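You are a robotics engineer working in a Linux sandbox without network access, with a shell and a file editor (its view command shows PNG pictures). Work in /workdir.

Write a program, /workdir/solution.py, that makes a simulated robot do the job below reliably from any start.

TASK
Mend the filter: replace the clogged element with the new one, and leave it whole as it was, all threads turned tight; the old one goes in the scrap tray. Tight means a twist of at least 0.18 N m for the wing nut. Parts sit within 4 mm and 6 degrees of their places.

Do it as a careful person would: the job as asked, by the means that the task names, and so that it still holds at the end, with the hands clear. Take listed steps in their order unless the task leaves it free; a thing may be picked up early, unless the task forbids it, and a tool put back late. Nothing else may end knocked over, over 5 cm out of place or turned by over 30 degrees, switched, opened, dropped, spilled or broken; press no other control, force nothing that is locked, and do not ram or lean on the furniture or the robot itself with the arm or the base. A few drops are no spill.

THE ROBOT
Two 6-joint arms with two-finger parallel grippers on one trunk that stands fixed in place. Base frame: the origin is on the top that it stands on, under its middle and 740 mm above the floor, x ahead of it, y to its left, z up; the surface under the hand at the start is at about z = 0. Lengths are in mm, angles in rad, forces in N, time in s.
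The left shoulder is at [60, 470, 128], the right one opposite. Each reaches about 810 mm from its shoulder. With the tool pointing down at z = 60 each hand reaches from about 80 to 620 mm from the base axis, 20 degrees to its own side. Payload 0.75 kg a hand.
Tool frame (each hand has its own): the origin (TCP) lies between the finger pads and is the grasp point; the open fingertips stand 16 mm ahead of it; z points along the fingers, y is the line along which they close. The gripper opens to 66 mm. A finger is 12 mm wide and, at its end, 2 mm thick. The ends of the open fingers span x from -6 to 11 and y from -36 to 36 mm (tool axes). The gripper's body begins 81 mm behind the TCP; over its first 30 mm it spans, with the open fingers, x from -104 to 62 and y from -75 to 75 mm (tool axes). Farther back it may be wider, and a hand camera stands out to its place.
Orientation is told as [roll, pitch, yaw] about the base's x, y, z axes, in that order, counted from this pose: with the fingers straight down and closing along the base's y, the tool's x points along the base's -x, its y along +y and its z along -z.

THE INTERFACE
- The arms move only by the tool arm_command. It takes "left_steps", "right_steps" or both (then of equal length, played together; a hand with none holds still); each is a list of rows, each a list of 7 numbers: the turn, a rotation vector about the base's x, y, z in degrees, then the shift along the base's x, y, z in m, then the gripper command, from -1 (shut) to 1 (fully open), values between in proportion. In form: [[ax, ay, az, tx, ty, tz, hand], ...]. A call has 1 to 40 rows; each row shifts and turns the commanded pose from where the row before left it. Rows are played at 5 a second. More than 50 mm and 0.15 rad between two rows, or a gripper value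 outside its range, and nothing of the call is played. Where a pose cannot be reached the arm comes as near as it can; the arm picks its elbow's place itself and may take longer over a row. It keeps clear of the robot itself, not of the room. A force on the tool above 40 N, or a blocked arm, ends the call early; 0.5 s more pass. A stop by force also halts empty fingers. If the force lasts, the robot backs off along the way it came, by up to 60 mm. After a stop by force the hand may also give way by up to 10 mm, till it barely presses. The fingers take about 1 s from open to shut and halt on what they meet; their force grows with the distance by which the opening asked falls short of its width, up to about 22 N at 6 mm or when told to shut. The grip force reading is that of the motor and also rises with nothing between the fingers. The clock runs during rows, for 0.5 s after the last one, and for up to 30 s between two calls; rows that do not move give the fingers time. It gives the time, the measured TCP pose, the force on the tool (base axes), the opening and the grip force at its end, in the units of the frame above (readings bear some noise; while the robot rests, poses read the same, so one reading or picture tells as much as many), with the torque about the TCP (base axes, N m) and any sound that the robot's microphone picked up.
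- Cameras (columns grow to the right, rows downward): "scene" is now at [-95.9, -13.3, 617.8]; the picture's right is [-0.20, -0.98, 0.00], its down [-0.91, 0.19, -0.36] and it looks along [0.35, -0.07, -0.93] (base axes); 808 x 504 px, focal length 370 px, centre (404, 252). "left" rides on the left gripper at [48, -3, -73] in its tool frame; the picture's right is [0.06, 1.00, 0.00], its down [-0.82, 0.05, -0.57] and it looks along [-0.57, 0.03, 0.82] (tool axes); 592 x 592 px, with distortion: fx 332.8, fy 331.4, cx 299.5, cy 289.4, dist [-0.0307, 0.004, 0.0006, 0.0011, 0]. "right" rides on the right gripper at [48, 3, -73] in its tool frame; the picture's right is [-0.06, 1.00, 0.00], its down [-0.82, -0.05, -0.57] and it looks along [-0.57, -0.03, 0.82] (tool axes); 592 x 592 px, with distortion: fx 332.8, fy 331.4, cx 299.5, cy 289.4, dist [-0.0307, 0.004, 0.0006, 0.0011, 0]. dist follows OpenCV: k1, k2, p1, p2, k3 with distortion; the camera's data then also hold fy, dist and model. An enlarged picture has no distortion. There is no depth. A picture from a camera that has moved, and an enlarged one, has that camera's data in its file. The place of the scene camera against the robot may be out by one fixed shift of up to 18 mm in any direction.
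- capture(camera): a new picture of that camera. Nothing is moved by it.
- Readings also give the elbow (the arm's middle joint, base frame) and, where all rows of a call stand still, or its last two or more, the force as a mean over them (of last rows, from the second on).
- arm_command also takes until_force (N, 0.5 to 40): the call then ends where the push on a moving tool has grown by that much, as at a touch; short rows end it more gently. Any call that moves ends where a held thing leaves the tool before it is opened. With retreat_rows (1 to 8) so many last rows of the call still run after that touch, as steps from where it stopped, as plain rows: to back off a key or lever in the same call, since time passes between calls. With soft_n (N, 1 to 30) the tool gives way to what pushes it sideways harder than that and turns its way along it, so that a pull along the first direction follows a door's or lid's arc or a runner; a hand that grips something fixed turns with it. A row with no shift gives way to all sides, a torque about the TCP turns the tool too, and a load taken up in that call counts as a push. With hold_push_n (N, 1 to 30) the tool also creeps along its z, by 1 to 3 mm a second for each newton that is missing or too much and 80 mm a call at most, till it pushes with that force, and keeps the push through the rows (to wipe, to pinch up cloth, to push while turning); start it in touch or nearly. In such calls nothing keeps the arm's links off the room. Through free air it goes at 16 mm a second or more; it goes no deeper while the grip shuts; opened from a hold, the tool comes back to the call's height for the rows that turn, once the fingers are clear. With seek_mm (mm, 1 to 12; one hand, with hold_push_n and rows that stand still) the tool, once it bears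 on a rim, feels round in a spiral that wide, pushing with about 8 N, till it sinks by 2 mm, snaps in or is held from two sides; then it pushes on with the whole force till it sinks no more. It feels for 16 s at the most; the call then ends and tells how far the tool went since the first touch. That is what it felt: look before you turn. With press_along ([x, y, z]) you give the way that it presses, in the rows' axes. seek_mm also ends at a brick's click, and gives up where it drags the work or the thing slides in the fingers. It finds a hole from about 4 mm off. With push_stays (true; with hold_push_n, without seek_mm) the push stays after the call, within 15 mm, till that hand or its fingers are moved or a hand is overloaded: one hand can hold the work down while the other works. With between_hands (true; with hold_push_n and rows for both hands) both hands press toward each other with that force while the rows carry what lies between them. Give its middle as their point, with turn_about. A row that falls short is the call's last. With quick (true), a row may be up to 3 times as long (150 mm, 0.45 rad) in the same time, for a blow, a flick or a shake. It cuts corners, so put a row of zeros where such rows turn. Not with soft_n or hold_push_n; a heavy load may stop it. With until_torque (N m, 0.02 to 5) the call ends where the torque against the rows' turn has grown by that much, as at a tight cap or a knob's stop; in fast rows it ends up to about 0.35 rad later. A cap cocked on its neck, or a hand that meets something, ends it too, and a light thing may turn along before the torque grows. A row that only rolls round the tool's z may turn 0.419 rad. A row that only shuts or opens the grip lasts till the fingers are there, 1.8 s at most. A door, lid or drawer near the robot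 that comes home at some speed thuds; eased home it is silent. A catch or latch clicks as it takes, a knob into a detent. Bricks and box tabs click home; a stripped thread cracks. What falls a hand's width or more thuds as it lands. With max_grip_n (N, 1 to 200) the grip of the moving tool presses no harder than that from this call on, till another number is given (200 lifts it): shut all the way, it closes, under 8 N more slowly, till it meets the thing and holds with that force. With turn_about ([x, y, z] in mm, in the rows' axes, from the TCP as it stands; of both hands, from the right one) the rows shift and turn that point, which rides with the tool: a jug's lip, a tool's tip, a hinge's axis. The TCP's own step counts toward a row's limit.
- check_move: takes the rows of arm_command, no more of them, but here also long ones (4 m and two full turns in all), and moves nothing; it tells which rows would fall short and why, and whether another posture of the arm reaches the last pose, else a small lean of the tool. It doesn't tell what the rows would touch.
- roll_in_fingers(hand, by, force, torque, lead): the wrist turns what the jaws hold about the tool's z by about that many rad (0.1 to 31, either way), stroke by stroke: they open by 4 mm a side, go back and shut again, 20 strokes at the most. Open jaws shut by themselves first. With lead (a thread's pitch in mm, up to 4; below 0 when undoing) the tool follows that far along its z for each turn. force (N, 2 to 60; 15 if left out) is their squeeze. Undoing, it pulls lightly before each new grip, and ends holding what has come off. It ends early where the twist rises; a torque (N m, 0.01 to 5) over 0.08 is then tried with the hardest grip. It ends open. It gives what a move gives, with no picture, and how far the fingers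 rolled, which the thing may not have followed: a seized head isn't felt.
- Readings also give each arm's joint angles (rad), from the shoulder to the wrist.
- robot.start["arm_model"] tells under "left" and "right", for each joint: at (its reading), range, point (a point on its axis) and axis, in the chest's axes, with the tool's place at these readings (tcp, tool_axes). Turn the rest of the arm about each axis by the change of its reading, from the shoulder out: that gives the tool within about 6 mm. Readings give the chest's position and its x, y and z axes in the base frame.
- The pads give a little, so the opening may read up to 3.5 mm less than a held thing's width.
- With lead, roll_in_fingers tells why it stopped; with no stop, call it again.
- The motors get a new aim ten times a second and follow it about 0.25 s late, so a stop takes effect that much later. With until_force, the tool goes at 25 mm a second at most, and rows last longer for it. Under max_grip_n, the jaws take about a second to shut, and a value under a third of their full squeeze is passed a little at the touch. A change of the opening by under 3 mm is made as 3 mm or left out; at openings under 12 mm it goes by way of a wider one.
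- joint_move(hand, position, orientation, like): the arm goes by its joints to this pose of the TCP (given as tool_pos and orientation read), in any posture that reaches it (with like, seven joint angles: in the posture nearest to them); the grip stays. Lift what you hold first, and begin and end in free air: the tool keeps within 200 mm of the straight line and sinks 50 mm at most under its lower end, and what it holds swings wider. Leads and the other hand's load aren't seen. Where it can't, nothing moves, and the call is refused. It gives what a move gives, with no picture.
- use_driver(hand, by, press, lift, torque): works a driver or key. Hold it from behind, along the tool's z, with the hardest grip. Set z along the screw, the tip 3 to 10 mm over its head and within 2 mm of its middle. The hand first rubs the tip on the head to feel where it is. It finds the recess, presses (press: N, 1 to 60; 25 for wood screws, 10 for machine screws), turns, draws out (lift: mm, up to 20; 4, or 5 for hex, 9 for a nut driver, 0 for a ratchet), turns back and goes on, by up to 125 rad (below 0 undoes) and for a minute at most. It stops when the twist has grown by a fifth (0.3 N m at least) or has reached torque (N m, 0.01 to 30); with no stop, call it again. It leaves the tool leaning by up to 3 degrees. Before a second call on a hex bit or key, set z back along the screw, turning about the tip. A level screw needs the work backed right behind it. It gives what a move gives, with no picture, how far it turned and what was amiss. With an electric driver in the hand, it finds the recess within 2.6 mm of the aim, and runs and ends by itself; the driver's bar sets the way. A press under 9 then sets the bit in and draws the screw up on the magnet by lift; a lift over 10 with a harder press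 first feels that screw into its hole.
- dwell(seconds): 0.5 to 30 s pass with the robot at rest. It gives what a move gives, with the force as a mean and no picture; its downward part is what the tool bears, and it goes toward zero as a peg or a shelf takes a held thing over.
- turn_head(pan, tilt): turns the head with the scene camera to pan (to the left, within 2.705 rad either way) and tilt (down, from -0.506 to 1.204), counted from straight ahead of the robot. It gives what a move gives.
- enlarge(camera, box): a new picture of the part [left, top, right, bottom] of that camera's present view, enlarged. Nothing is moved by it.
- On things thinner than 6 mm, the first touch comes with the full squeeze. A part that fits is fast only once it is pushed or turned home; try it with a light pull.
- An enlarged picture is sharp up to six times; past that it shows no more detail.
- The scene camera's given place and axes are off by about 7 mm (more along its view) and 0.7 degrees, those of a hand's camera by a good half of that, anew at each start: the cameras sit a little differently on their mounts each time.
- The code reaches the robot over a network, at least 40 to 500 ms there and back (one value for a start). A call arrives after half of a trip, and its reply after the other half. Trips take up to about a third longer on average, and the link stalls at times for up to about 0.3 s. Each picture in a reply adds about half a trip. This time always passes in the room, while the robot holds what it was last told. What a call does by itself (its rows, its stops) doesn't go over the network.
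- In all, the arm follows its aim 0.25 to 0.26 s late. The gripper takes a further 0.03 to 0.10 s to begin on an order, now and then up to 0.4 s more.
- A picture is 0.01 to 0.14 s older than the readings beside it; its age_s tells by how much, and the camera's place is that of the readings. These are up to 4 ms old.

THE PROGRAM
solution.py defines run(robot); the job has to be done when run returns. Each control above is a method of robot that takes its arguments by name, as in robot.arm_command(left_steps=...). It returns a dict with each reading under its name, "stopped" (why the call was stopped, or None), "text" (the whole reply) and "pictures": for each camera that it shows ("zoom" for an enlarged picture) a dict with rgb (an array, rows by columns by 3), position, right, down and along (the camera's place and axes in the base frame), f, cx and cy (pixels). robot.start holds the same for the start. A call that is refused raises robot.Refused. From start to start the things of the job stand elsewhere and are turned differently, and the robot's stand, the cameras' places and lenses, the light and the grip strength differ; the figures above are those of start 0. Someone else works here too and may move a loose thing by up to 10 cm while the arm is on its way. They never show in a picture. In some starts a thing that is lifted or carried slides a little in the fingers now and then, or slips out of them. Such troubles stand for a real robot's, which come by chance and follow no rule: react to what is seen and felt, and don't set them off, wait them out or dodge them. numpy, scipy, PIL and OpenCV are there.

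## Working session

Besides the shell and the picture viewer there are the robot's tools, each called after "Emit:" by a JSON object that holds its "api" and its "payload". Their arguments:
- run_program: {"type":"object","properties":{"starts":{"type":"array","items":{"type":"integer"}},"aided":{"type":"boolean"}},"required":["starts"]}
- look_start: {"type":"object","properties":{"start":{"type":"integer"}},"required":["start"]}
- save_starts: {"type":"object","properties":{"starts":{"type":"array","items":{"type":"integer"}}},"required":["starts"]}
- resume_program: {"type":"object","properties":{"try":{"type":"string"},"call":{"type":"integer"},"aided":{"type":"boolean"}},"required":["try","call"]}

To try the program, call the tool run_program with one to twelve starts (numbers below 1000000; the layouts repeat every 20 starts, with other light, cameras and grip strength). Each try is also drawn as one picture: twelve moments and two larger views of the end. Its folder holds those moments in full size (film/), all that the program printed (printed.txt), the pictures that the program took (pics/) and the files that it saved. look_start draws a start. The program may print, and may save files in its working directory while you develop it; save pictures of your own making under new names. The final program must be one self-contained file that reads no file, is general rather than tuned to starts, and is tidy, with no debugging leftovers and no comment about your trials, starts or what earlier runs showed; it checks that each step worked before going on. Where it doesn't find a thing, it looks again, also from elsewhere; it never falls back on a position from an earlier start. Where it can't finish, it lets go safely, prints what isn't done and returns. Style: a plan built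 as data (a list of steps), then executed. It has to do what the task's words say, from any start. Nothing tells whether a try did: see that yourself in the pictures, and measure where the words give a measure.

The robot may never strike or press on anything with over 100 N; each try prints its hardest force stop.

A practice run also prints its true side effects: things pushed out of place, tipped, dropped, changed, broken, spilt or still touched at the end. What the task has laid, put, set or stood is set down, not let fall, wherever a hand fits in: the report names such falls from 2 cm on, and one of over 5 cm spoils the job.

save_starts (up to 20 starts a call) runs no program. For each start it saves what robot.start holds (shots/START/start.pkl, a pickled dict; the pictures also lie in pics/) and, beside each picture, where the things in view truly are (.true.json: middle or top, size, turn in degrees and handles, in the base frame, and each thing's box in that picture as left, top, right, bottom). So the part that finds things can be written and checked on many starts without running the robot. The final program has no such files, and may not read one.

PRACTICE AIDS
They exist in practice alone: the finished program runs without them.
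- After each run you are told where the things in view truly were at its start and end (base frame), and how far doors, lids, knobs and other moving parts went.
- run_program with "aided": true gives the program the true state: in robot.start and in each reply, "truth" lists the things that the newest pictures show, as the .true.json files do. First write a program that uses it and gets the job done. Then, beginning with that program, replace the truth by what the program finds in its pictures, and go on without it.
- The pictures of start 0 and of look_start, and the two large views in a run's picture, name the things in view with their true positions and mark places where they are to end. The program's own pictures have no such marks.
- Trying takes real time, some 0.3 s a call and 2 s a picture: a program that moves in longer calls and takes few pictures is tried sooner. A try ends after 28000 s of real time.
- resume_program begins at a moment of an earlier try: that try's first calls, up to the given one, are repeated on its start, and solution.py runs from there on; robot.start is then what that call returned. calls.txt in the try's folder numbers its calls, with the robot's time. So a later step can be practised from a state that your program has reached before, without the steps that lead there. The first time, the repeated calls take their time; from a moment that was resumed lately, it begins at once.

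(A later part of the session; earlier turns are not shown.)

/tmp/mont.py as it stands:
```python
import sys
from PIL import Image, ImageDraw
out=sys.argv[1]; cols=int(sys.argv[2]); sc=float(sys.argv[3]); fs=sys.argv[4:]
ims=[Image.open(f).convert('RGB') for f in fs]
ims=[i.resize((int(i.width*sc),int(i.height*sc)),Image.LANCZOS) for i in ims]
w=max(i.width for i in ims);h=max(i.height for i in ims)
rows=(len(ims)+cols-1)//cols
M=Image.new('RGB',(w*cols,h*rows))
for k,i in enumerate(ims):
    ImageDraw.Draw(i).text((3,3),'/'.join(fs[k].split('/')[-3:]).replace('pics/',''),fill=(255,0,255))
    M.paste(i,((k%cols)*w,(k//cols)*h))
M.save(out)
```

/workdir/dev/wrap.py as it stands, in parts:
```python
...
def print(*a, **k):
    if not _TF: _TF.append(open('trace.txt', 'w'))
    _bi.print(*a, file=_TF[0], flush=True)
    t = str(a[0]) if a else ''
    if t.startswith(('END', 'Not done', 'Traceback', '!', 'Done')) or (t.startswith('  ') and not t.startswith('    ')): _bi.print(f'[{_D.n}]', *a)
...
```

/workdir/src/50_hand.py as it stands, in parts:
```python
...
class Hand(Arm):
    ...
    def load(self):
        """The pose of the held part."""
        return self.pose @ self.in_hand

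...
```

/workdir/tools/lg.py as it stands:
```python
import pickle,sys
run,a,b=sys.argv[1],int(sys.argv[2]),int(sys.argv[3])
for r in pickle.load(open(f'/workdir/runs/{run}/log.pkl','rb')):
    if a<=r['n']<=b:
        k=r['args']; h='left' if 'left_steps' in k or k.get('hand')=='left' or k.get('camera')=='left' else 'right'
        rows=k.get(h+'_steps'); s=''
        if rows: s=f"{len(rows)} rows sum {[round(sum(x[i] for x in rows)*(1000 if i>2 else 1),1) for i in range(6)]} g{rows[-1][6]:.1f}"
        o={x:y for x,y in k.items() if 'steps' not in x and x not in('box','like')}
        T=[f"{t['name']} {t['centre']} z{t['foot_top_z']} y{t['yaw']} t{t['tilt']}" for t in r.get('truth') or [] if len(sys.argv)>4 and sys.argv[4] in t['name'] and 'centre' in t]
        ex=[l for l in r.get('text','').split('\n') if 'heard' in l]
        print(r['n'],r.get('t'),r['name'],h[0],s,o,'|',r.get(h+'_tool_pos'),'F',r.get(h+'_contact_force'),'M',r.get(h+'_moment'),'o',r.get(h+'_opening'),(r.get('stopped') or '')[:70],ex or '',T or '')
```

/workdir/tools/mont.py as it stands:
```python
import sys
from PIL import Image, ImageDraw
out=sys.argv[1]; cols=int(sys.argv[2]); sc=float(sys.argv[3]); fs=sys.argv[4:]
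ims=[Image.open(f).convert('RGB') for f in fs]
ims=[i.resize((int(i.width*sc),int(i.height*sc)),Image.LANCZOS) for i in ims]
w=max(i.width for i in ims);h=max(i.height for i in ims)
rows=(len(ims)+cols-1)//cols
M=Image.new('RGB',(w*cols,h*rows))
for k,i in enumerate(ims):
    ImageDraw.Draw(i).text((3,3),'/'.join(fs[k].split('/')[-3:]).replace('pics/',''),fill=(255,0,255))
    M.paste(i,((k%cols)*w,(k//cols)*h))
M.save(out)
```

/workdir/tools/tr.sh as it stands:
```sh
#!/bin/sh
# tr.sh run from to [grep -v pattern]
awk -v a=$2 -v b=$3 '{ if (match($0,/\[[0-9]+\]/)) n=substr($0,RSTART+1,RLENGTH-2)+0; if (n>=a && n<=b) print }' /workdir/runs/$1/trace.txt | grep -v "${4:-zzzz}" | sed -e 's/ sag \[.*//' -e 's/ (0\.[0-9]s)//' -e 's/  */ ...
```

View /workdir/runs/017_start4/film.png

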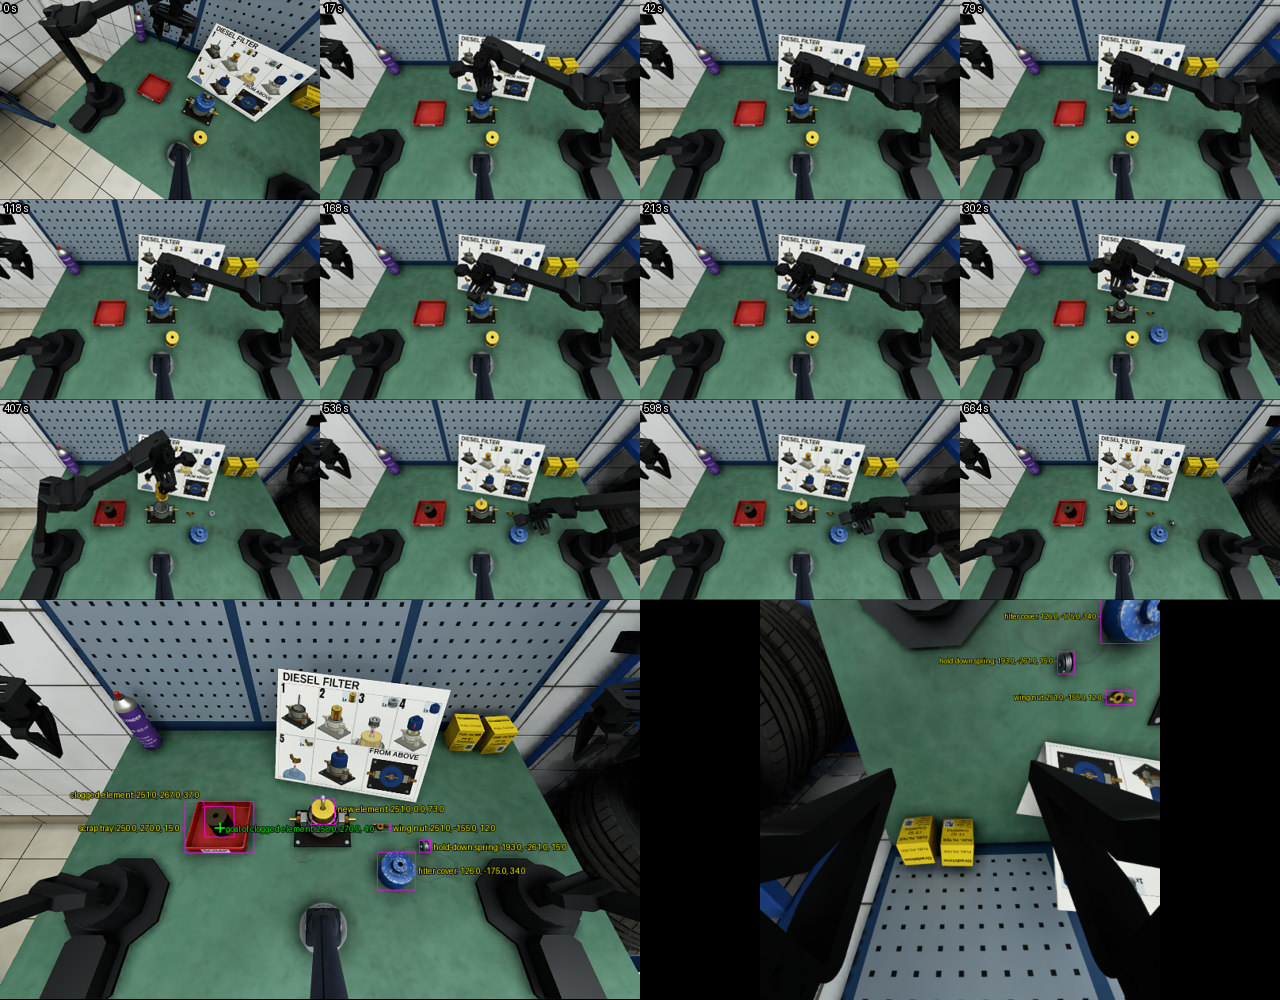

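```bash
cd /workdir && python3 tools/lg.py 017_start4 245 249 spring | cut -c1-330; sh tools/tr.sh 017_start4 270 304 "UF" | cut -c1-200 | grep -v "sight spring\|opening"; ls runs/017_start4/dbg | grep -E "^0(244|246|27[0-9]|251)"; python3 tools/mont.py /tmp/a.png 3 0.7 runs/017_start4/dbg/0244*load* runs/017_start4/dbg/0246*load* runs/017_start4/dbg/0251*load* runs/017_start4/dbg/027*load* 
```

```text
245 467.1 arm_command r 15 rows sum [-0.2, 0.3, 15.7, -4.4, 262.2, 150.9] g-1.0 {} | [256.2, -6.4, 200.3] F [-2.7, -9.7, -4.8] M [0.05, -0.07, -0.07] o 28.1   ['hold-down spring [248.0, -5.0, 189.0] z[181.0, 197.0] y-87.0 t1']
246 None enlarge r  {'camera': 'right'} | None F None M None o None   ['hold-down spring [248.0, -5.0, 189.0] z[181.0, 197.0] y-87.0 t1']
247 469.6 arm_command r 4 rows sum [-11.2, 4.1, -0.9, 1.4, 2.2, -23.7] g-1.0 {} | [258.8, -1.0, 183.3] F [-1.2, -2.1, 0.6] M [0.05, -0.03, -0.08] o 28.1   ['hold-down spring [251.0, -2.0, 170.0] z[159.0, 181.0] y-86.0 t10']
248 473.8 arm_command r 18 rows sum [-13.9, 3.1, 6.9, 22.6, -3.1, -127.0] g-1.0 {} | [258.4, 0.1, 127.5] F [2.7, 6.9, 2.5] M [0.0, -0.03, 0.04] o 27.1 stopped in row 15 (right hand): the force on the tool passed its limit  ['hold-down spring [251.0, 1.0, 117.0] z[108.0, 125.0] y-65.0 t1']
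249 478.0 arm_command r 15 rows sum [15.4, 1.4, 20.3, -62.0, -277.6, -29.1] g-1.0 {} | [196.7, -275.2, 112.4] F [0.5, 1.0, 2.6] M [-0.09, 0.05, 0.05] o 27.4   ['hold-down spring [187.0, -275.0, 102.0] z[90.0, 115.0] y-49.0 t14']
 [270] 509s settle miss [-0.6 0. -1. ] r at [ 177.5 -286.5 17.5] yaw 90 J6 -0.44 o 66.0 F [-2. -3.4 -0.3] M [-0.07, -0.03, -0.07] off [-15.8 -3.7 -1. ]
 [273] 513s see_load spring share 0.82 moved [-0.9 0.1 0.1] at [-0.8 0. 17.8] tilt [2.7 0.8] yaw -91 TRUE[273] [185.0, -280.0] z[32.0, 48.0] yaw-52.0 tilt1
 [274] 518s cross miss [-0.8 -2.8 -1.2] r at [241.5 -9.1 195.3] yaw 75 J6 -0.09 o 28.1 F [-0.7 -1.1 -0.9] M [-0.11, -0.01, 0.02] load [241.6 -8.4 177.5] [-1.4 -2.1] off [-15.8 -3.7 -1. ]
 [275] 518s pin share 0.91 moved [ 0.2 -0.8 3. ] at [242.5 -7.3 3. ] tilt [0. 0.1] yaw -0 
 [275] 518s see_load spring share 0.73 moved [ 1. 0.6 -1.9] at [-0.2 0.5 15.7] tilt [12.1 0.8] yaw -90 TRUE[275] [249.0, -2.0] z[177.0, 194.0] yaw-64.0 tilt1
 [276] STOP row 16 (right hand): the force on the tool passed its limit at 41 N (the readings are from after the stop); the commanded pose is now the measured one | ['stops so far: 2, the hardest at 5
 the hand met something on its way
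 route spring [ 180. -280. 0.] [242.3 -6.3 106. ] ('right', 0)
 [277] STOP None | ['stops so far: 2, the hardest at 53 N'] [259.5, 6.8, 183.1] [0.1, -0.2, -0.1] [-0.04, 0.04, -0.09]
 the hand met something on its way
 route spring [ 180. -280. 0.] [242.3 -6.3 106. ] ('right', 0)
 [279] 531s cross miss [ 0.8 -0.9 6.9] r at [ 180.8 -280.9 105.4] yaw 105 J6 -0.74 o 27.4 F [ 1.3 -0.4 0.6] M [-0.01, 0.01, 0.08] load [ 180.2 -280.6 89.8] [ 2.4 -12.5] off [-16. -3.2 -4. ]
 [280] 531s see_load spring share 0.76 moved [4.3 0.3 0.1] at [ 3.8 0.3 17.8] tilt [7.1 0.4] yaw -90 TRUE[280] [187.0, -278.0] z[87.0, 110.0] yaw-48.0 tilt11
 [281] 534s settle miss [-1. -0.9 -2.9] r at [ 177.9 -275.1 28.3] yaw 105 J6 -0.57 o 27.4 F [ 1. -0.6 2.7] M [-0.06, 0.04, 0.04] load [ 179. -281. 11.2] [0.1 0.3] off [-16. -3.2 -4. ]
 [282] STOP row 7 (right hand): UF | ['stops so far: 2, the hardest at 53 N'] [194.2, -271.3, 19.7] [0.3, -0.9, 0.6] [0.13, -0.01, 0.07]
 [283] STOP row 2 (right hand): UF | ['stops so far: 2, the hardest at 53 N'] [194.4, -271.2, 19.6] [0.1, -0.6, 0.2] [0.08, 0.01, 0.0]
 [283] 538s lower True r at [ 178.4 -274.4 15.6] yaw 105 J6 -0.55 o 27.4 F [ 0.1 -0.6 0.2] M [0.08, 0.01, 0.0] load [ 179.6 -280.4 -1.5] [-0.1 0.6] off [-16. -3.2 -4. ]
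 route spring [ 181. -281.8 0. ] [242.3 -6.3 106. ] ('right', 0)
 [288] 546s cross miss [-1.1 -0.5 -1.3] r at [ 179.9 -282.4 69.7] yaw 90 J6 -0.46 o 66.0 F [1.1 0.8 2.7] M [-0.05, 0.04, 0.06] off [-16. -3.2 -5.1]
 [290] 549s settle miss [-0.5 1.1 -0.4] r at [ 178.6 -281.5 41.6] yaw 90 J6 -0.44 o 66.0 F [ 1. -0.7 2.5] M [-0.1, 0.04, 0.06] off [-16. -3.2 -2. ]
 [292] 551s settle miss [ 0.5 0.4 -0. ] r at [ 178.4 -281.4 18.5] yaw 90 J6 -0.42 o 66.0 F [1.3 0.8 3.4] M [-0.03, 0.06, 0.07] off [-16. -3.2 -1.4]
 [297] 557s settle miss [-0.1 -0.2 -1.6] r at [ 176.4 -282. 16.9] yaw 90 J6 -0.42 o 66.0 F [1.7 0.8 2.3] M [0.04, 0.01, -0.1] off [-16. -3.2 -1.3]
 [300] 561s see_load spring share 0.81 moved [-0.9 0.2 0.4] at [-1.7 0.1 17.3] tilt [3.1 0.3] yaw -92 TRUE[300] [183.0, -274.0] z[32.0, 49.0] yaw-49.0 tilt1
 [301] 566s cross miss [-0.4 -3.2 2.9] r at [241.9 -9.6 199.4] yaw 75 J6 -0.09 o 28.1 F [ -3.4 -10.8 -3.7] M [0.05, -0.07, 0.07] load [242.1 -8. 182.1] [-1. -2.5] off [-16. -3.2 -1.3]
 [302] 566s pin share 0.92 moved [0. 0.8 2.8] at [242.4 -5.5 2.8] tilt [-0.1 -0. ] yaw -0 
 [302] 566s see_load spring share 0.74 moved [ 0.9 0.5 -1.4] at [-1.2 0.4 15.3] tilt [12.7 0.7] yaw -91 TRUE[302] [250.0, -3.0] z[182.0, 198.0] yaw-60.0 tilt1
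 [303] STOP row 17 (right hand): the force on the tool passed its limit at 42 N (the readings are from after the stop); the commanded pose is now the measured one | ['stops so far: 3, the hardest at 5
 the hand met something on its way
 route spring [ 180. -280. 0.] [242.3 -6.3 106. ] ('right', 0)
0244_104_see_load.jpg
0246_105_pin.jpg
0246_106_see_load.jpg
0251_107_see_load.jpg
0273_112_see_load.jpg
0275_113_pin.jpg
0275_114_see_load.jpg
```

View /tmp/a.png

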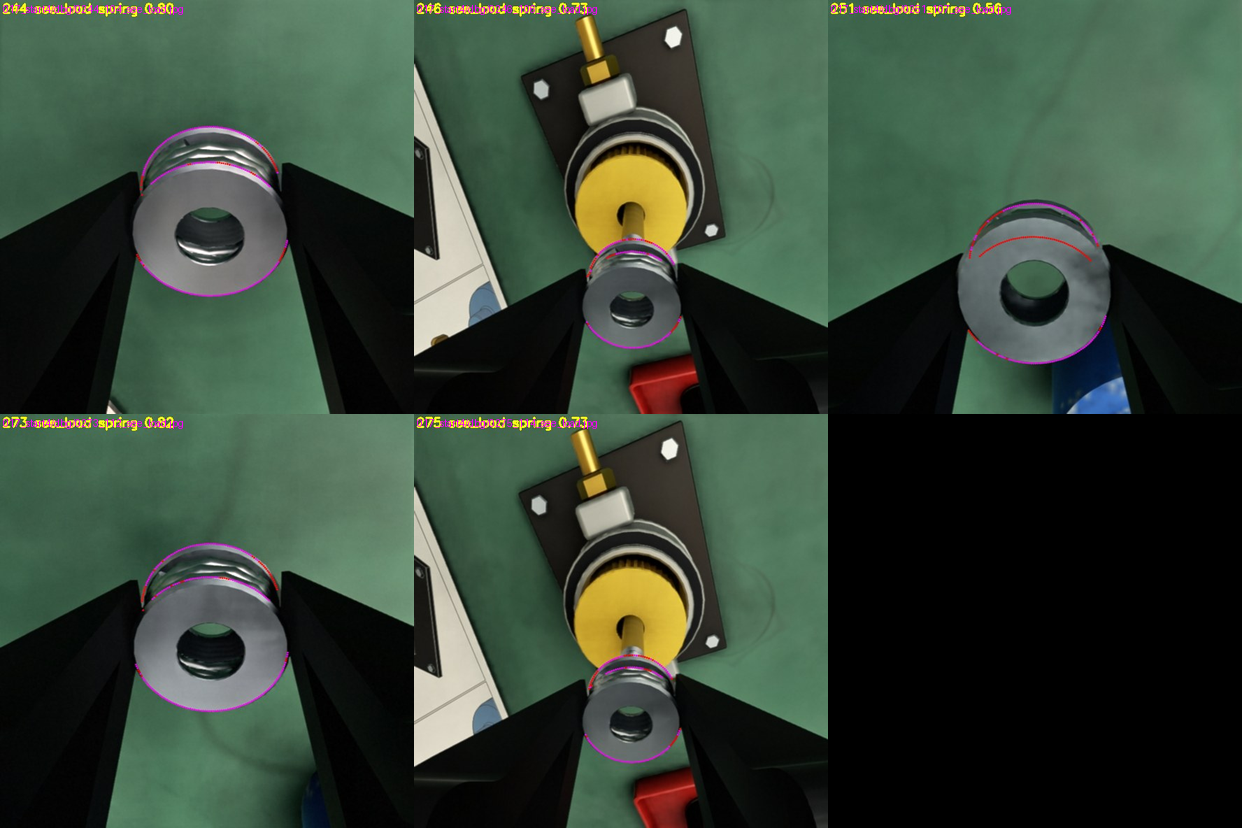

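```bash
cd /workdir && python3 - <<'EOF'
import pickle,numpy as np
S=pickle.load(open('shots/4/start.pkl','rb'))
np.set_printoptions(precision=3,suppress=True,linewidth=200)
m=S['arm_model']['right']
for k in ('at','range','point','axis','tcp'): print(k,np.array(m[k]).tolist())
for r in pickle.load(open('runs/017_start4/log.pkl','rb')):
    if r['n'] in (245,247,248): print(r['n'],r['right_joint angles'], r['text'][-300:] if r['n']==247 else '')
EOF
sh tools/tr.sh 017_start8 384 413 "pin\|sight\|settle" | cut -c1-220; sh tools/tr.sh 017_start14 390 404 "pin\|sight\|settle"; for s in 5 6 10; do grep -A8 "STOP.*torque" runs/017_start$s/trace.txt | cut -c1-200 | grep -v "pin\|sight"; done
```

```text
at [0.00349, -0.33214, 0.0, 1.58842, -0.00192, 1.90276, 0.00559]
range [[-3.05433, 3.05433], [-1.81514, 1.22173], [0.0, 0.0], [0.03491, 3.10669], [-3.05433, 3.05433], [-1.8326, 2.19911], [-3.05433, 3.05433]]
point [[60.0, -470.0, -48.0], [60.0, -470.0, 0.0], [60.0, -470.0, 0.0], [18.5, -470.1, 303.1], [208.7, -469.5, 364.9], [303.8, -469.1, 395.8], [301.9, -469.3, 291.1]]
axis [[0.0, 0.0, 1.0], [-0.0035, 1.0, 0.0], [0.0, 0.0, 0.0], [-0.0035, 1.0, 0.0], [0.951, 0.0034, 0.3093], [-0.0029, 1.0, -0.0019], [-0.0175, -0.0019, -0.9998]]
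tcp [300.3, -469.5, 196.1]
245 [1.204, 0.56, 0.0, 0.846, -0.086, 1.747, -0.112] 
247 [1.204, 0.853, 0.0, 0.386, -0.101, 2.101, -0.133] 21.9
right_joint angles: [1.204, 0.853, 0.0, 0.386, -0.101, 2.101, -0.133]
right_elbow: [155.0, -222.0, 280.0]
right joints allow a turn about the tool's z of: [3.142, -2.793]
chest position: [0.1, 0.1, 127.9]
chest axes: [[1.0, 0.0, 0.0], [0.0, 1.0, 0.0], [0.0, 0.0, 1.0]]
head pan, tilt: [0.0, 1.0]
248 [1.227, 0.981, 0.0, 0.356, -0.168, 2.133, -0.274] 
 [384] STOP row 19 (left hand): the held thing left the tool; the commanded pose is now the measured one | [] [308.5, 112.5, 166.7] [1.6, -1.6, 1.4] [0.06, 0.11, -0.03]
 [384] 576s half_turn True l at [318.8 119.7 163.8] yaw 175 J6 -2.26 o 0.0 F [ 1.6 -1.6 1.4] M [0.06, 0.11, -0.03] off [10.3 7.2 -2.9]
 [385] turn_on J6 -2.302 M 0.08 o 0.0
 [386] turn_on J6 -2.356 M 0.05 o 0.0
 [387] turn_on J6 -2.408 M 0.07 o 0.0
 [388] turn_on J6 -2.457 M 0.07 o 0.0
 [389] turn_on J6 -2.501 M 0.13 o 0.0
 [390] turn_on J6 -2.559 M 0.09 o 0.0
 [391] turn_on J6 -2.600 M 0.04 o 0.0
 [392] turn_on J6 -2.655 M 0.07 o 0.0
 [393] turn_on J6 -2.707 M 0.09 o 0.0
 [394] turn_on J6 -2.755 M 0.1 o 0.0
 [395] turn_on J6 -2.802 M 0.15 o 0.0
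 [396] turn_on J6 -2.852 M 0.1 o 0.0
 [397] turn_on J6 -2.899 M 0.16 o 0.0
 [398] turn_on J6 -2.951 M 0.12 o 0.0
! twist_home False M 0.12 friction 0.13
 [399] 598s opening l at [337.2 135.8 165.3] yaw 137 J6 -2.96 o 64.2 F [4.1 9.2 2.1] M [-0.06, 0.03, -0.07] off [10.3 7.2 -2.9]
 [407] 608s opening l at [303.9 105.7 162.9] yaw 79 J6 2.36 o 16.6 F [-0.6 0.7 4.2] M [-0.05, -0.03, 0.08] off [ 9.2 7.2 -2.7]
 [408] STOP row 18 (left hand): the arm was blocked; the commanded pose is now the measured one | ['stops so far: 1'] [297.3, 97.9, 166.6] [-0.3, -2.7, 1.8] [0.03, -0.07, 1.26]
 [408] 612s half_turn True l at [306.5 105.1 163.9] yaw -30 J6 0.46 o 26.0 F [-0.3 -2.7 1.8] M [0.03, -0.07, 1.26] off [ 9.2 7.2 -2.7]
! twist_home True M 1.26 friction 0.13
 [409] 614s opening l at [306.7 105.4 163.9] yaw -31 J6 0.44 o 65.8 F [0.6 1.2 0.3] M [-0.07, -0.02, 0.1] off [ 9.2 7.2 -2.7]
take the hands clear
=== STEP 10 at call 412, t=616.5
 [413] 621s cross miss [-5.5 0.6 2.1] l at [214.8 440.1 348.1] yaw 0 J6 0.23 o 65.8 F [-0.2 -1.2 -3.8] M [-0.01, -0.07, 0.1] off [10.4 7.1 -4. ]
Done: the filter is mended.
END calls 413 sim 620.8 real 550 cpu 18
 [390] 602s half_turn False r at [352.8 -59.8 165.4] yaw -106 J6 2.88 o 16.5 F [ 6. 9.3 -0.7] M [-0.04, 0.03, 0.16] off [ 8.9 -21.5 -4.3]
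 [391] 604s opening r at [350.6 -63.5 165.2] yaw -106 J6 2.88 o 66.0 F [-3.4 -3.3 -3.2] M [0.06, -0.06, 0.06] off [ 8.9 -21.5 -4.3]
 [398] 612s opening r at [352.3 -63.5 162.4] yaw 75 J6 -0.27 o 16.5 F [-4.1 -6.8 0.1] M [0.14, 0.02, -0.02] off [ 9.1 -21.5 -4.6]
 [399] STOP row 23 (right hand): the arm was blocked (hand on something outside); the commanded pose is now the measured one | ['stops so far: 1'] [342.2, -41.7, 168.7] [-1.2, -2.7, -1.8] [-0.09, -0.07, 1.13]
 [399] 618s half_turn True r at [351.3 -63.2 164.1] yaw -90 J6 2.62 o 26.0 F [-1.2 -2.7 -1.8] M [-0.09, -0.07, 1.13] off [ 9.1 -21.5 -4.6]
! twist_home True M 1.13 friction 0.12
 [400] 620s opening r at [350.8 -62.7 164.2] yaw -92 J6 2.64 o 65.6 F [ 0.2 0.4 -1.5] M [-0.01, -0.04, 0.09] off [ 9.1 -21.5 -4.6]
take the hands clear
=== STEP 10 at call 403, t=622.2
 [404] 627s cross miss [-6.5 -1.9 3.9] r at [ 212.3 -456.6 348.9] yaw -1 J6 0.27 o 65.6 F [-0.5 1.9 -3.4] M [-0.05, -0.12, -0.08] off [ 8.7 -22.4 -5. ]
Done: the filter is mended.
END calls 404 sim 626.9 real 558 cpu 21
    [470] STOP stopped in row 9 (left hand): the torque grew by the amount asked; the commanded pose is now the measured one | [] [250.9, 4.9, 167.8] [-0.1, 2.3, 0.0] [-0.11, -0.08, -0.32]
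    [470] 924s half_turn True l at [235.7   1.1 163.8] yaw 25 J6 1.64 o 17.6 F [-0.1  2.3  0. ] M [-0.11, -0.08, -0.32]  off [-15.2  -3.8  -4. ] sag [ -2 -17 -18   1   5   3]
    [471] turn_on J6 1.607 M 0.03 o 17.3
    [472] turn_on J6 1.560 M 0.19 o 17.3
    [473] turn_on J6 1.518 M 0.49 o 17.3
! twist_home True M 0.49 friction 0.11
    [474] 931s opening l at [236.6   0.7 163.9] yaw 18 J6 1.51 o 65.6 F [ 2.3 -4.2  1.4] M [0.02, -0.05, 0.11]  off [-15.2  -3.8  -4. ] sag [ -2 -17 -18   1   5   3]
    [401] STOP stopped in row 14 (left hand): the torque grew by the amount asked; the commanded pose is now the measured one | [] [245.6, 41.8, 161.7] [-0.9, -1.9, 0.7] [-0.03, -0.08, -0.14]
    [401] 603s half_turn True l at [242.4  40.7 161.9] yaw -152 J6 -1.42 o 17.6 F [-0.9 -1.9  0.7] M [-0.03, -0.08, -0.14]  off [-3.2 -1.1  0.2] sag [ -2 -20 -13  -2   0  -5]
    [402] turn_on J6 -1.440 M 0.5 o 17.6
! twist_home True M 0.5 friction 0.11
    [403] 606s opening l at [242.2  41.1 161.7] yaw -154 J6 -1.46 o 65.9 F [-1.   0.6 -0.8] M [-0.09, -0.02, 0.0]  off [-3.2 -1.1  0.2] sag [ -2 -20 -13  -2   0  -5]
take the hands clear
=== STEP 10 at call 406, t=608.0
    [375] STOP stopped in row 8 (right hand): the torque grew by the amount asked; the commanded pose is now the measured one | [] [249.5, -52.4, 166.7] [1.0, 1.2, 3.5] [0.05, 0.01, -0.05]
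    [375] 599s half_turn True r at [248.5 -52.4 164.9] yaw 32 J6 0.62 o 16.8 F [1.  1.2 3.5] M [0.05, 0.01, -0.05]  off [-1.   0.  -1.8] sag [  0 -19  -8  -1  -4   0]
    [376] turn_on J6 0.638 M 0.48 o 16.4
! twist_home True M 0.48 friction 0.11
    [377] 602s opening r at [248.7 -51.9 164.9] yaw 30 J6 0.66 o 65.8 F [-0.2  0.4  0.3] M [-0.1, -0.01, -0.05]  off [-1.   0.  -1.8] sag [  0 -19  -8  -1  -4   0]
take the hands clear
=== STEP 10 at call 380, t=604.2
```

```bash
cd /workdir && grep -h "sight wing nut" runs/017_start5/trace.txt | awk '$7<0.56' | cut -c1-170 | tail -8; python3 tools/mont.py /tmp/a.png 4 0.55 runs/017_start2/dbg/0130* runs/017_start2/dbg/0123* runs/017_start5/dbg/0331* runs/017_start5/dbg/0343* runs/017_start14/dbg/0283* runs/017_start12/dbg/0329* runs/017_start12/dbg/0341* runs/017_start19/dbg/0108* runs/017_start0/dbg/0103*sight* runs/017_start0/dbg/0104*sight* runs/017_start9/dbg/011[23]*filter*; sh tools/tr.sh 017_start0 96 110
```

```text
    [436] 822s sight wing nut share 0.54 moved [ 0.2 -2.2 -0.6] at [233.7  -1.7 149.5] tilt [-1.1 -0.1] yaw 167 TRUE[436] [250.0, 0.0] z[148.0, 171.0] yaw-102.0 tilt0 (0.
    [441] 836s sight wing nut share 0.54 moved [ 0.2 -2.1 -0.5] at [233.6  -1.6 149. ] tilt [-0.5  0.2] yaw -12 TRUE[441] [250.0, 0.0] z[147.0, 171.0] yaw78.0 tilt0 (0.1s
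    [446] 850s sight wing nut share 0.48 moved [ 0.3 -1.8 -0.8] at [233.3  -1.1 148.2] tilt [ 1.4 -0.9] yaw -13 TRUE[446] [250.0, 0.0] z[147.0, 170.0] yaw-103.0 tilt0 (0.
    [452] 866s sight wing nut share 0.51 moved [ 0.3 -1.9 -1. ] at [233.9  -1.3 147.3] tilt [-1.5  0. ] yaw 167 TRUE[452] [250.0, 0.0] z[146.0, 169.0] yaw77.0 tilt0 (0.1s
    [457] 884s sight wing nut share 0.46 moved [ 0.3 -1.8 -0.6] at [233.9  -1.2 146.7] tilt [-1.3 -0.3] yaw 167 TRUE[457] [250.0, 0.0] z[145.0, 169.0] yaw-103.0 tilt0 (0.
    [462] 902s sight wing nut share 0.44 moved [ 0.2 -2.2 -0.2] at [233.4  -1.6 146.5] tilt [ 0.3 -0.3] yaw 166 TRUE[462] [250.0, 0.0] z[145.0, 168.0] yaw77.0 tilt0 (0.1s
    [467] 916s sight wing nut share 0.46 moved [ 0.3 -2.  -0.9] at [233.5  -1.4 145.5] tilt [ 0.4 -0.3] yaw 165 TRUE[467] [250.0, 0.0] z[144.0, 168.0] yaw-104.0 tilt0 (0.
    [477] 934s sight wing nut share 0.52 moved [ 0.4 -0.7 -0.6] at [233.7  -0.2 144.9] tilt [ 0.4 -0.1] yaw 147 TRUE[477] [250.0, 0.0] z[144.0, 168.0] yaw-122.0 tilt0 (0.
 [99] 126s settle miss [-0.1 -0.1 -2.5] r at [ 130.2 -100.9 165.9] yaw 61 J6 0.29 o 65.9 F [-1.1 -4.9 -1.7] M [-0.04, -0.02, -0.1] off [-11.2 1. -8. ]
 [100] 128s opening r at [ 132.1 -100.9 165.3] yaw 61 J6 0.28 o 16.8 F [-0.5 -4.2 0.1] M [0.01, -0.07, -0.1] off [-11.2 1. -8. ]
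 [101] 130s half_turn False r at [133.5 -99.3 165.8] yaw -119 J6 -2.86 o 16.8 F [-0.1 1.9 -0.6] M [0.01, -0.07, -0.15] off [-11.2 1. -8. ]
 [102] 132s opening r at [132.2 -99.6 165.7] yaw -119 J6 -2.86 o 65.9 F [ 0.1 -0.8 0. ] M [0.04, -0.07, -0.08] off [-11.2 1. -8. ]
 [104] 134s pin share 0.79 moved [0.2 0.2 0.4] at [ 130.6 -100.6 0.4] tilt [-0. 0.] yaw 0 
 [104] 134s sight wing nut share 0.54 moved [-0.3 -0.5 1.1] at [ 130.4 -101.2 151. ] tilt [-1.5 -0.2] yaw 149 TRUE[104] [150.0, -100.0] z[150.0, 174.0] yaw-121.0 tilt0
 [105] 136s settle miss [-0.5 0.7 1.2] r at [ 129.9 -100.1 170.7] yaw 59 J6 0.31 o 65.9 F [ 1.6 0. -2.9] M [0.01, -0.04, 0.06] off [-11.3 0.8 -8.4]
 [106] 138s opening r at [ 131.9 -100.2 173.2] yaw 59 J6 0.32 o 3.9 F [2. 2.4 0. ] M [-0.04, 0.01, 0.07] off [-11.3 0.8 -8.4]
 the fingers did not shut on the wing nut
 [107] 140s opening r at [130. -99.4 173.7] yaw 59 J6 0.32 o 65.9 F [ 0.6 1.2 -0.8] M [-0.05, 0.06, 0.08] off [-11.3 0.8 -8.4]
 [109] 143s cross miss [-0.3 -0.6 -2.1] r at [ 130.1 -101.4 210.9] yaw 59 J6 0.32 o 65.9 F [-2.5 -5.5 -3. ] M [0.02, 0.0, -0.12] off [-11.3 0.8 -8.4]
 [110] 143s find_lens share 0.90 moved [-2. -0.3 4.1] at [ 128.1 -101.6 215. ] tilt [-0.2 -0.4] yaw -121 Traceback (most recent call last):
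  File "/workdir/tools/mont.py", line 4, in <module>
    ims=[Image.open(f).convert('RGB') for f in fs]
         ~~~~~~~~~~^^^
    fp = builtins.open(filename, "rb")
FileNotFoundError: [Errno 2] No such file or directory: 'runs/017_start0/dbg/0103*sight*'
```

View /tmp/a.png

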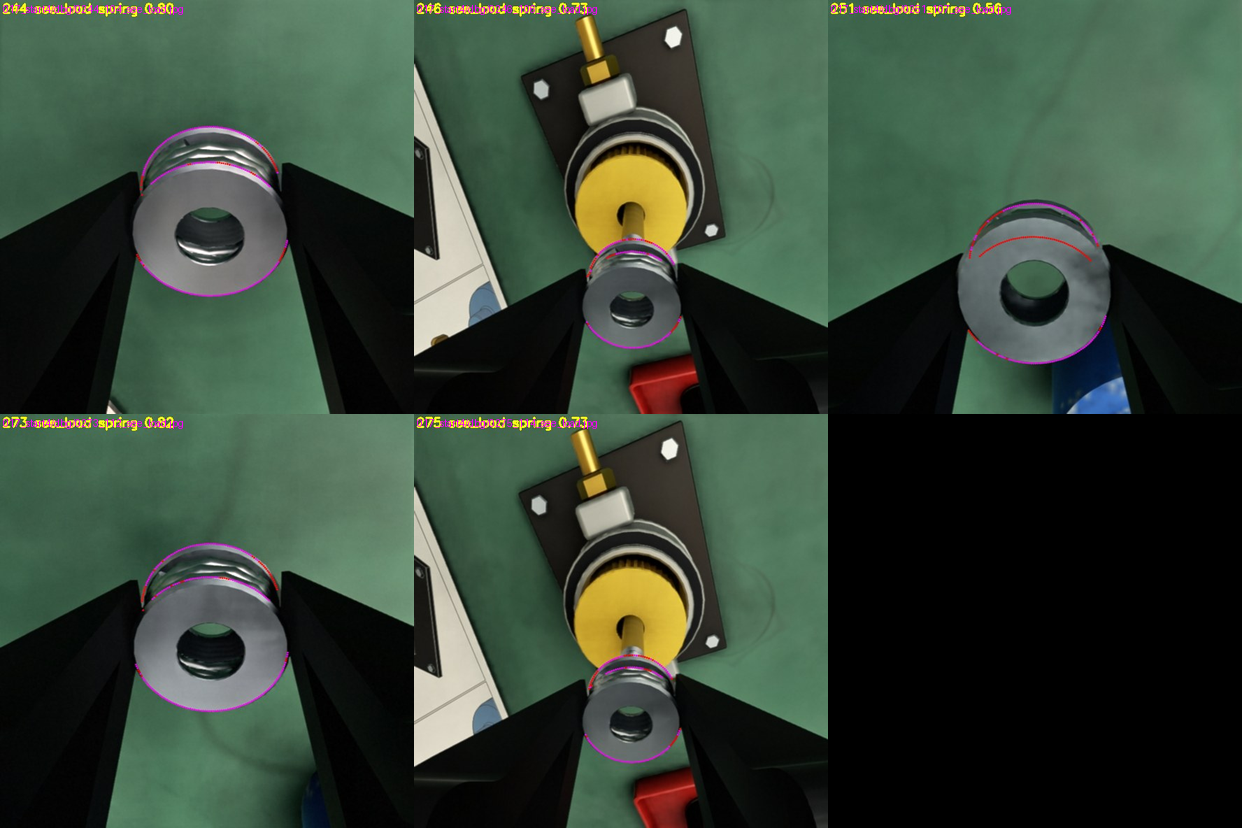

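```bash
cd /workdir && python3 tools/lg.py 017_start8 383 388 nut| cut -c1-300; python3 tools/lg.py 017_start8 396 399 nut| cut -c1-300; python3 tools/lg.py 017_start8 407 408 nut| cut -c1-330; python3 tools/lg.py 017_start14 398 399 nut| cut -c1-330;  python3 tools/lg.py 017_start5 469 473 nut| cut -c1-330; python3 tools/lg.py 017_start6 400 402 nut| cut -c1-330; python3 tools/lg.py 017_start10 374 376 nut| cut -c1-330
python3 - <<'EOF'
import pickle,numpy as np
np.set_printoptions(precision=2,suppress=True,linewidth=200)
for s,n in ((8,384),(8,408),(14,399),(5,470),(6,401),(10,375)):
    for r in pickle.load(open(f'/workdir/runs/017_start{s}/log.pkl','rb')):
        if r['n']==n:
            rows=np.array(r['args'].get('left_steps') or r['args'].get('right_steps')); print(s,n,len(rows),rows[0]*[1,1,1,1e3,1e3,1e3,1],rows[1]*[1,1,1,1e3,1e3,1e3,1],rows[1:,:3].sum(0))
EOF
python3 tools/mont.py /tmp/a.png 4 0.55 runs/017_start2/dbg/0130* runs/017_start2/dbg/0123* runs/017_start5/dbg/0331* runs/017_start5/dbg/0343* runs/017_start14/dbg/0283* runs/017_start12/dbg/0329* runs/017_start12/dbg/0341* runs/017_start19/dbg/0108* runs/017_start0/dbg/0104*sight* runs/017_start5/dbg/0462*sight* runs/017_start9/dbg/011*filter*
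```

```text
383 571.5 arm_command l 2 rows sum [0.0, 0.0, 0.0, 0.0, 0.0, 0.0] g-1.0 {} | [292.7, 99.6, 166.0] F [5.5, -6.9, -0.4] M [0.03, 0.09, -0.1] o 16.6   ['wing nut [300.0, 100.0, 156.0] z[144.0, 168.0] y134.0 t0']
384 576.3 arm_command l 24 rows sum [-4.6, -14.1, -179.8, 2.2, -0.4, -2.7] g-1.0 {'until_torque': 0.18} | [308.5, 112.5, 166.7] F [1.6, -1.6, 1.4] M [0.06, 0.11, -0.03] o 0.0 stopped in row 19 (left hand): the held thing left the tool; the comma  ['wing nut [300.0, 100.0, 156.0] z[144.0, 168.0] y79.
385 577.8 arm_command l 4 rows sum [-0.0, -0.2, -2.9, 0.0, 0.0, -0.0] g-1.0 {} | [308.8, 111.9, 166.6] F [0.5, -2.5, 0.4] M [-0.04, -0.07, 0.08] o 0.0   ['wing nut [300.0, 100.0, 156.0] z[144.0, 168.0] y79.0 t0']
386 579.2 arm_command l 4 rows sum [-0.0, -0.2, -2.9, 0.0, 0.0, -0.0] g-1.0 {} | [308.6, 111.7, 166.7] F [1.4, -1.6, 0.4] M [0.09, 0.0, 0.05] o 0.0   ['wing nut [300.0, 100.0, 156.0] z[144.0, 168.0] y79.0 t0']
387 580.6 arm_command l 4 rows sum [-0.0, -0.2, -2.9, 0.0, 0.0, -0.0] g-1.0 {} | [307.7, 112.1, 166.4] F [-1.3, 1.2, -1.6] M [-0.03, -0.06, 0.07] o 0.0   ['wing nut [300.0, 100.0, 156.0] z[144.0, 168.0] y79.0 t0']
388 582.0 arm_command l 4 rows sum [-0.0, -0.2, -2.9, 0.0, 0.0, -0.0] g-1.0 {} | [308.0, 112.2, 166.4] F [0.8, -0.2, -0.1] M [-0.04, 0.02, 0.07] o 0.0   ['wing nut [300.0, 100.0, 156.0] z[144.0, 168.0] y79.0 t0']
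396 593.1 arm_command l 4 rows sum [-0.0, -0.2, -2.9, 0.0, 0.0, -0.0] g-1.0 {} | [309.3, 110.8, 167.3] F [-0.4, 0.0, -2.1] M [-0.12, -0.06, 0.1] o 0.0   ['wing nut [300.0, 100.0, 156.0] z[144.0, 168.0] y79.0 t0']
397 594.5 arm_command l 4 rows sum [-0.0, -0.2, -2.9, 0.0, 0.0, -0.0] g-1.0 {} | [309.3, 110.3, 167.4] F [0.8, -0.9, -2.4] M [-0.13, -0.06, 0.16] o 0.0   ['wing nut [300.0, 100.0, 156.0] z[144.0, 168.0] y79.0 t0']
398 595.9 arm_command l 4 rows sum [-0.0, -0.2, -2.9, 0.0, 0.0, -0.0] g-1.0 {} | [309.5, 109.9, 167.5] F [2.3, -3.3, -0.8] M [-0.09, -0.04, 0.12] o 0.0   ['wing nut [300.0, 100.0, 156.0] z[144.0, 168.0] y79.0 t0']
399 598.1 arm_command l 2 rows sum [0.0, 0.0, 0.0, 0.0, 0.0, 0.0] g1.0 {} | [326.9, 128.6, 168.2] F [4.1, 9.2, 2.1] M [-0.06, 0.03, -0.07] o 64.2   ['wing nut [300.0, 100.0, 156.0] z[144.0, 168.0] y79.0 t0']
407 608.3 arm_command l 2 rows sum [0.0, 0.0, 0.0, 0.0, 0.0, 0.0] g-1.0 {} | [294.7, 98.5, 165.6] F [-0.6, 0.7, 4.2] M [-0.05, -0.03, 0.08] o 16.6   ['wing nut [300.0, 100.0, 156.0] z[144.0, 168.0] y79.0 t0']
408 612.5 arm_command l 24 rows sum [-9.1, -14.1, -179.6, 2.4, -0.3, 8.0] g-1.0 {'until_torque': 0.18} | [297.3, 97.9, 166.6] F [-0.3, -2.7, 1.8] M [0.03, -0.07, 1.26] o 26.0 stopped in row 18 (left hand): the arm was blocked; the commanded pose  ['wing nut [300.0, 100.0, 156.0] z[144.0, 168.0] y20.0 t0']
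398 612.5 arm_command r 2 rows sum [0.0, 0.0, 0.0, 0.0, 0.0, 0.0] g-1.0 {} | [343.2, -42.0, 167.0] F [-4.1, -6.8, 0.1] M [0.14, 0.02, -0.02] o 16.5   ['wing nut [350.0, -50.0, 156.0] z[144.0, 168.0] y74.0 t0']
399 618.2 arm_command r 23 rows sum [6.7, 19.4, -178.7, -3.1, -0.4, 4.3] g-1.0 {'until_torque': 0.18} | [342.2, -41.7, 168.7] F [-1.2, -2.7, -1.8] M [-0.09, -0.07, 1.13] o 26.0 stopped in row 23 (right hand): the arm was blocked (hand on something  ['wing nut [350.0, -50.0, 156.0] z[144.0, 168.0] y-40.0 t0']
469 920.5 arm_command l 2 rows sum [0.0, 0.0, 0.0, 0.0, 0.0, 0.0] g-1.0 {} | [249.0, 5.1, 167.7] F [3.0, -7.4, 0.3] M [0.09, 0.03, 0.0] o 16.7   ['wing nut [250.0, 0.0, 156.0] z[144.0, 168.0] y-104.0 t0']
470 924.0 arm_command l 24 rows sum [-7.7, -7.4, -180.3, 0.5, -1.1, -4.2] g-1.0 {'until_torque': 0.18} | [250.9, 4.9, 167.8] F [-0.1, 2.3, 0.0] M [-0.11, -0.08, -0.32] o 17.6 stopped in row 9 (left hand): the torque grew by the amount asked; the  ['wing nut [250.0, 0.0, 156.0] z[144.0, 168.0] y-122.0 t0']
471 925.8 arm_command l 4 rows sum [-0.1, -0.1, -2.9, 0.0, 0.0, -0.0] g-1.0 {} | [251.2, 4.9, 167.8] F [1.7, -3.0, 1.1] M [0.17, 0.05, 0.03] o 17.3   ['wing nut [250.0, 0.0, 156.0] z[144.0, 168.0] y-121.0 t0']
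472 927.6 arm_command l 4 rows sum [-0.1, -0.1, -2.9, 0.0, 0.0, -0.0] g-1.0 {} | [251.1, 4.8, 167.8] F [0.4, -2.2, 1.0] M [0.05, -0.11, 0.19] o 17.3   ['wing nut [250.0, 0.0, 156.0] z[144.0, 168.0] y-121.0 t0']
473 929.3 arm_command l 4 rows sum [-0.1, -0.1, -2.9, 0.0, 0.0, -0.0] g-1.0 {} | [251.1, 4.7, 167.9] F [0.6, -6.6, 3.1] M [0.1, -0.24, 0.49] o 17.3   ['wing nut [250.0, 0.0, 156.0] z[144.0, 168.0] y-122.0 t0']
400 598.8 arm_command l 2 rows sum [0.0, 0.0, 0.0, 0.0, 0.0, 0.0] g-1.0 {} | [246.7, 42.3, 161.7] F [-0.4, 0.5, -0.1] M [-0.08, 0.05, -0.09] o 16.7   ['wing nut [250.0, 50.0, 156.0] z[144.0, 168.0] y128.0 t0']
401 602.6 arm_command l 23 rows sum [7.0, -9.3, -180.0, 0.7, 1.9, -2.2] g-1.0 {'until_torque': 0.18} | [245.6, 41.8, 161.7] F [-0.9, -1.9, 0.7] M [-0.03, -0.08, -0.14] o 17.6 stopped in row 14 (left hand): the torque grew by the amount asked; th  ['wing nut [250.0, 50.0, 156.0] z[144.0, 168.0] y66.0 t0']
402 604.0 arm_command l 4 rows sum [0.1, -0.1, -2.9, -0.0, 0.0, -0.0] g-1.0 {} | [245.4, 41.8, 161.7] F [-0.9, -2.1, 3.6] M [-0.16, -0.15, 0.5] o 17.6   ['wing nut [250.0, 50.0, 156.0] z[144.0, 168.0] y66.0 t0']
374 595.8 arm_command r 2 rows sum [0.0, 0.0, 0.0, 0.0, 0.0, 0.0] g-1.0 {} | [252.8, -50.5, 166.7] F [0.4, 1.7, -0.6] M [-0.04, -0.09, -0.02] o 16.4   ['wing nut [250.0, -50.0, 156.0] z[144.0, 168.0] y80.0 t0']
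375 598.9 arm_command r 23 rows sum [11.6, -0.9, -180.0, 0.1, 0.4, -0.4] g-1.0 {'until_torque': 0.18} | [249.5, -52.4, 166.7] F [1.0, 1.2, 3.5] M [0.05, 0.01, -0.05] o 16.8 stopped in row 8 (right hand): the torque grew by the amount asked; th  ['wing nut [250.0, -50.0, 156.0] z[144.0, 168.0] y55.0 t0']
376 600.2 arm_command r 4 rows sum [0.1, -0.1, -2.9, -0.0, -0.0, -0.0] g-1.0 {} | [249.2, -52.4, 166.7] F [-0.1, -3.1, -0.8] M [0.05, 0.05, 0.48] o 16.4   ['wing nut [250.0, -50.0, 156.0] z[144.0, 168.0] y55.0 t0']
8 384 24 [ 0.09  0.2   0.09  2.32 -0.65 -2.72 -1.  ] [-0.21 -0.65 -8.18 -0.01 -0.01  0.   -1.  ] [  -4.7   -14.31 -179.94]
8 408 24 [-0.93 -0.43  0.17  2.47 -0.09  7.98 -1.  ] [-0.37 -0.62 -8.17  0.02 -0.01 -0.   -1.  ] [  -8.19  -13.63 -179.82]
14 399 23 [ 0.18 -0.17  0.04 -3.02 -0.27  4.35 -1.  ] [ 0.31  0.93 -8.51  0.01 -0.01 -0.   -1.  ] [   6.53   19.61 -178.76]
5 470 24 [ 0.46  0.15 -0.13  0.39 -0.99 -4.24 -1.  ] [-0.37 -0.35 -8.19  0.01  0.01 -0.   -1.  ] [  -8.18   -7.59 -180.16]
6 401 23 [ 0.38 -0.11 -0.26  0.77  1.8  -2.21 -1.  ] [ 0.31 -0.44 -8.56 -0.01 -0.01 -0.   -1.  ] [   6.6    -9.18 -179.72]
10 375 23 [ 0.09  0.03 -0.06  0.2   0.31 -0.39 -1.  ] [ 0.55 -0.04 -8.57 -0.   -0.01 -0.   -1.  ] [  11.48   -0.9  -179.96]Traceback (most recent call last):
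  File "/workdir/tools/mont.py", line 4, in <module>
    ims=[Image.open(f).convert('RGB') for f in fs]
         ~~~~~~~~~~^^^
    fp = builtins.open(filename, "rb")
FileNotFoundError: [Errno 2] No such file or directory: 'runs/017_start9/dbg/011*filter*'
```

View /tmp/a.png

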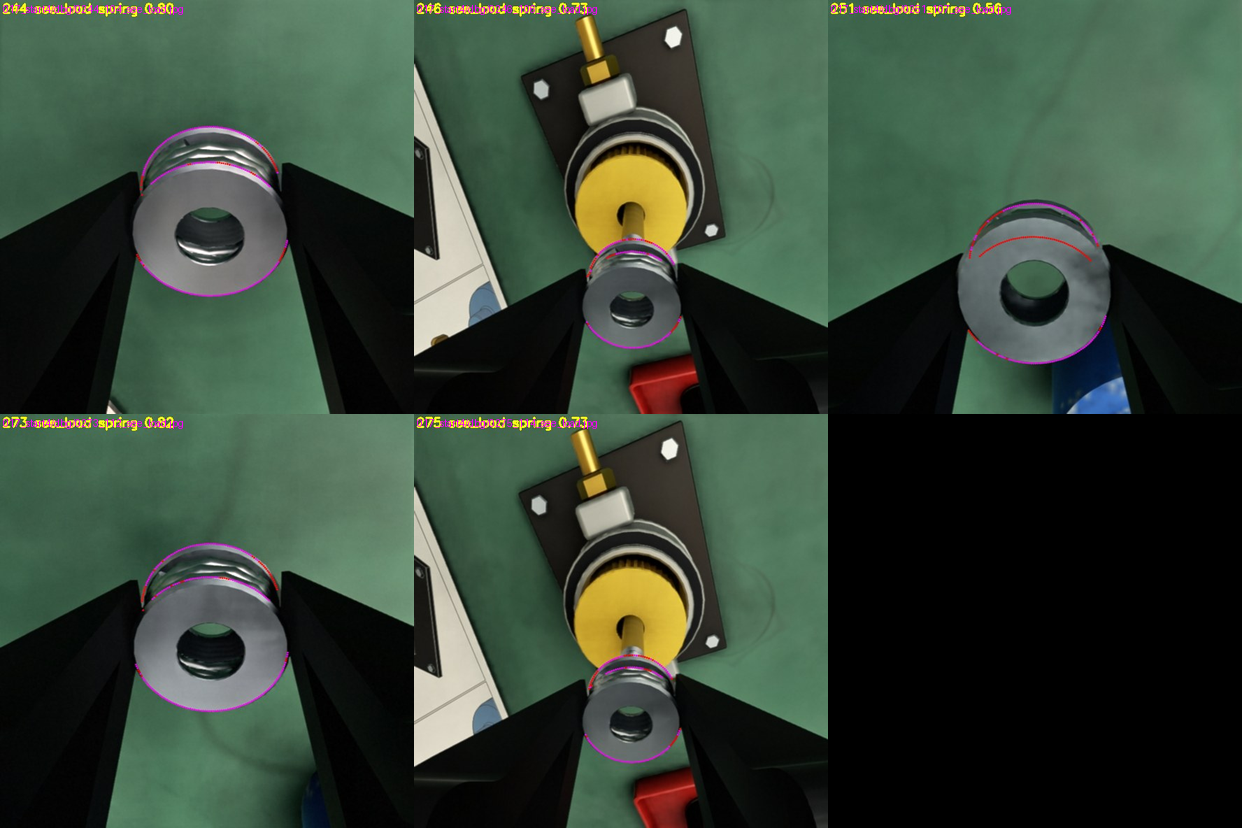

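```bash
cd /workdir && sed -i 's/^ims=\[Image.open(f).convert(.RGB.) for f in fs\]/import os; fs=[f for f in fs if os.path.exists(f)]\nims=[Image.open(f).convert("RGB") for f in fs]/' tools/mont.py && rm -f /tmp/a.png && python3 tools/mont.py /tmp/a.png 4 0.55 runs/017_start2/dbg/0130* runs/017_start2/dbg/0123* runs/017_start5/dbg/0331* runs/017_start5/dbg/0343* runs/017_start14/dbg/0283* runs/017_start12/dbg/0329* runs/017_start12/dbg/0341* runs/017_start19/dbg/0108* runs/017_start0/dbg/0104*sight* runs/017_start5/dbg/0462*sight* runs/017_start5/dbg/0352*; ls runs/017_start9/dbg | tail -8
```

```text
0101_041_pin.jpg
0101_042_sight.jpg
0103_043_pin.jpg
0103_044_sight.jpg
0106_045_see_load.jpg
0115_046_search_scene.jpg
0118_047_search_scene.jpg
0121_048_search_scene.jpg
```

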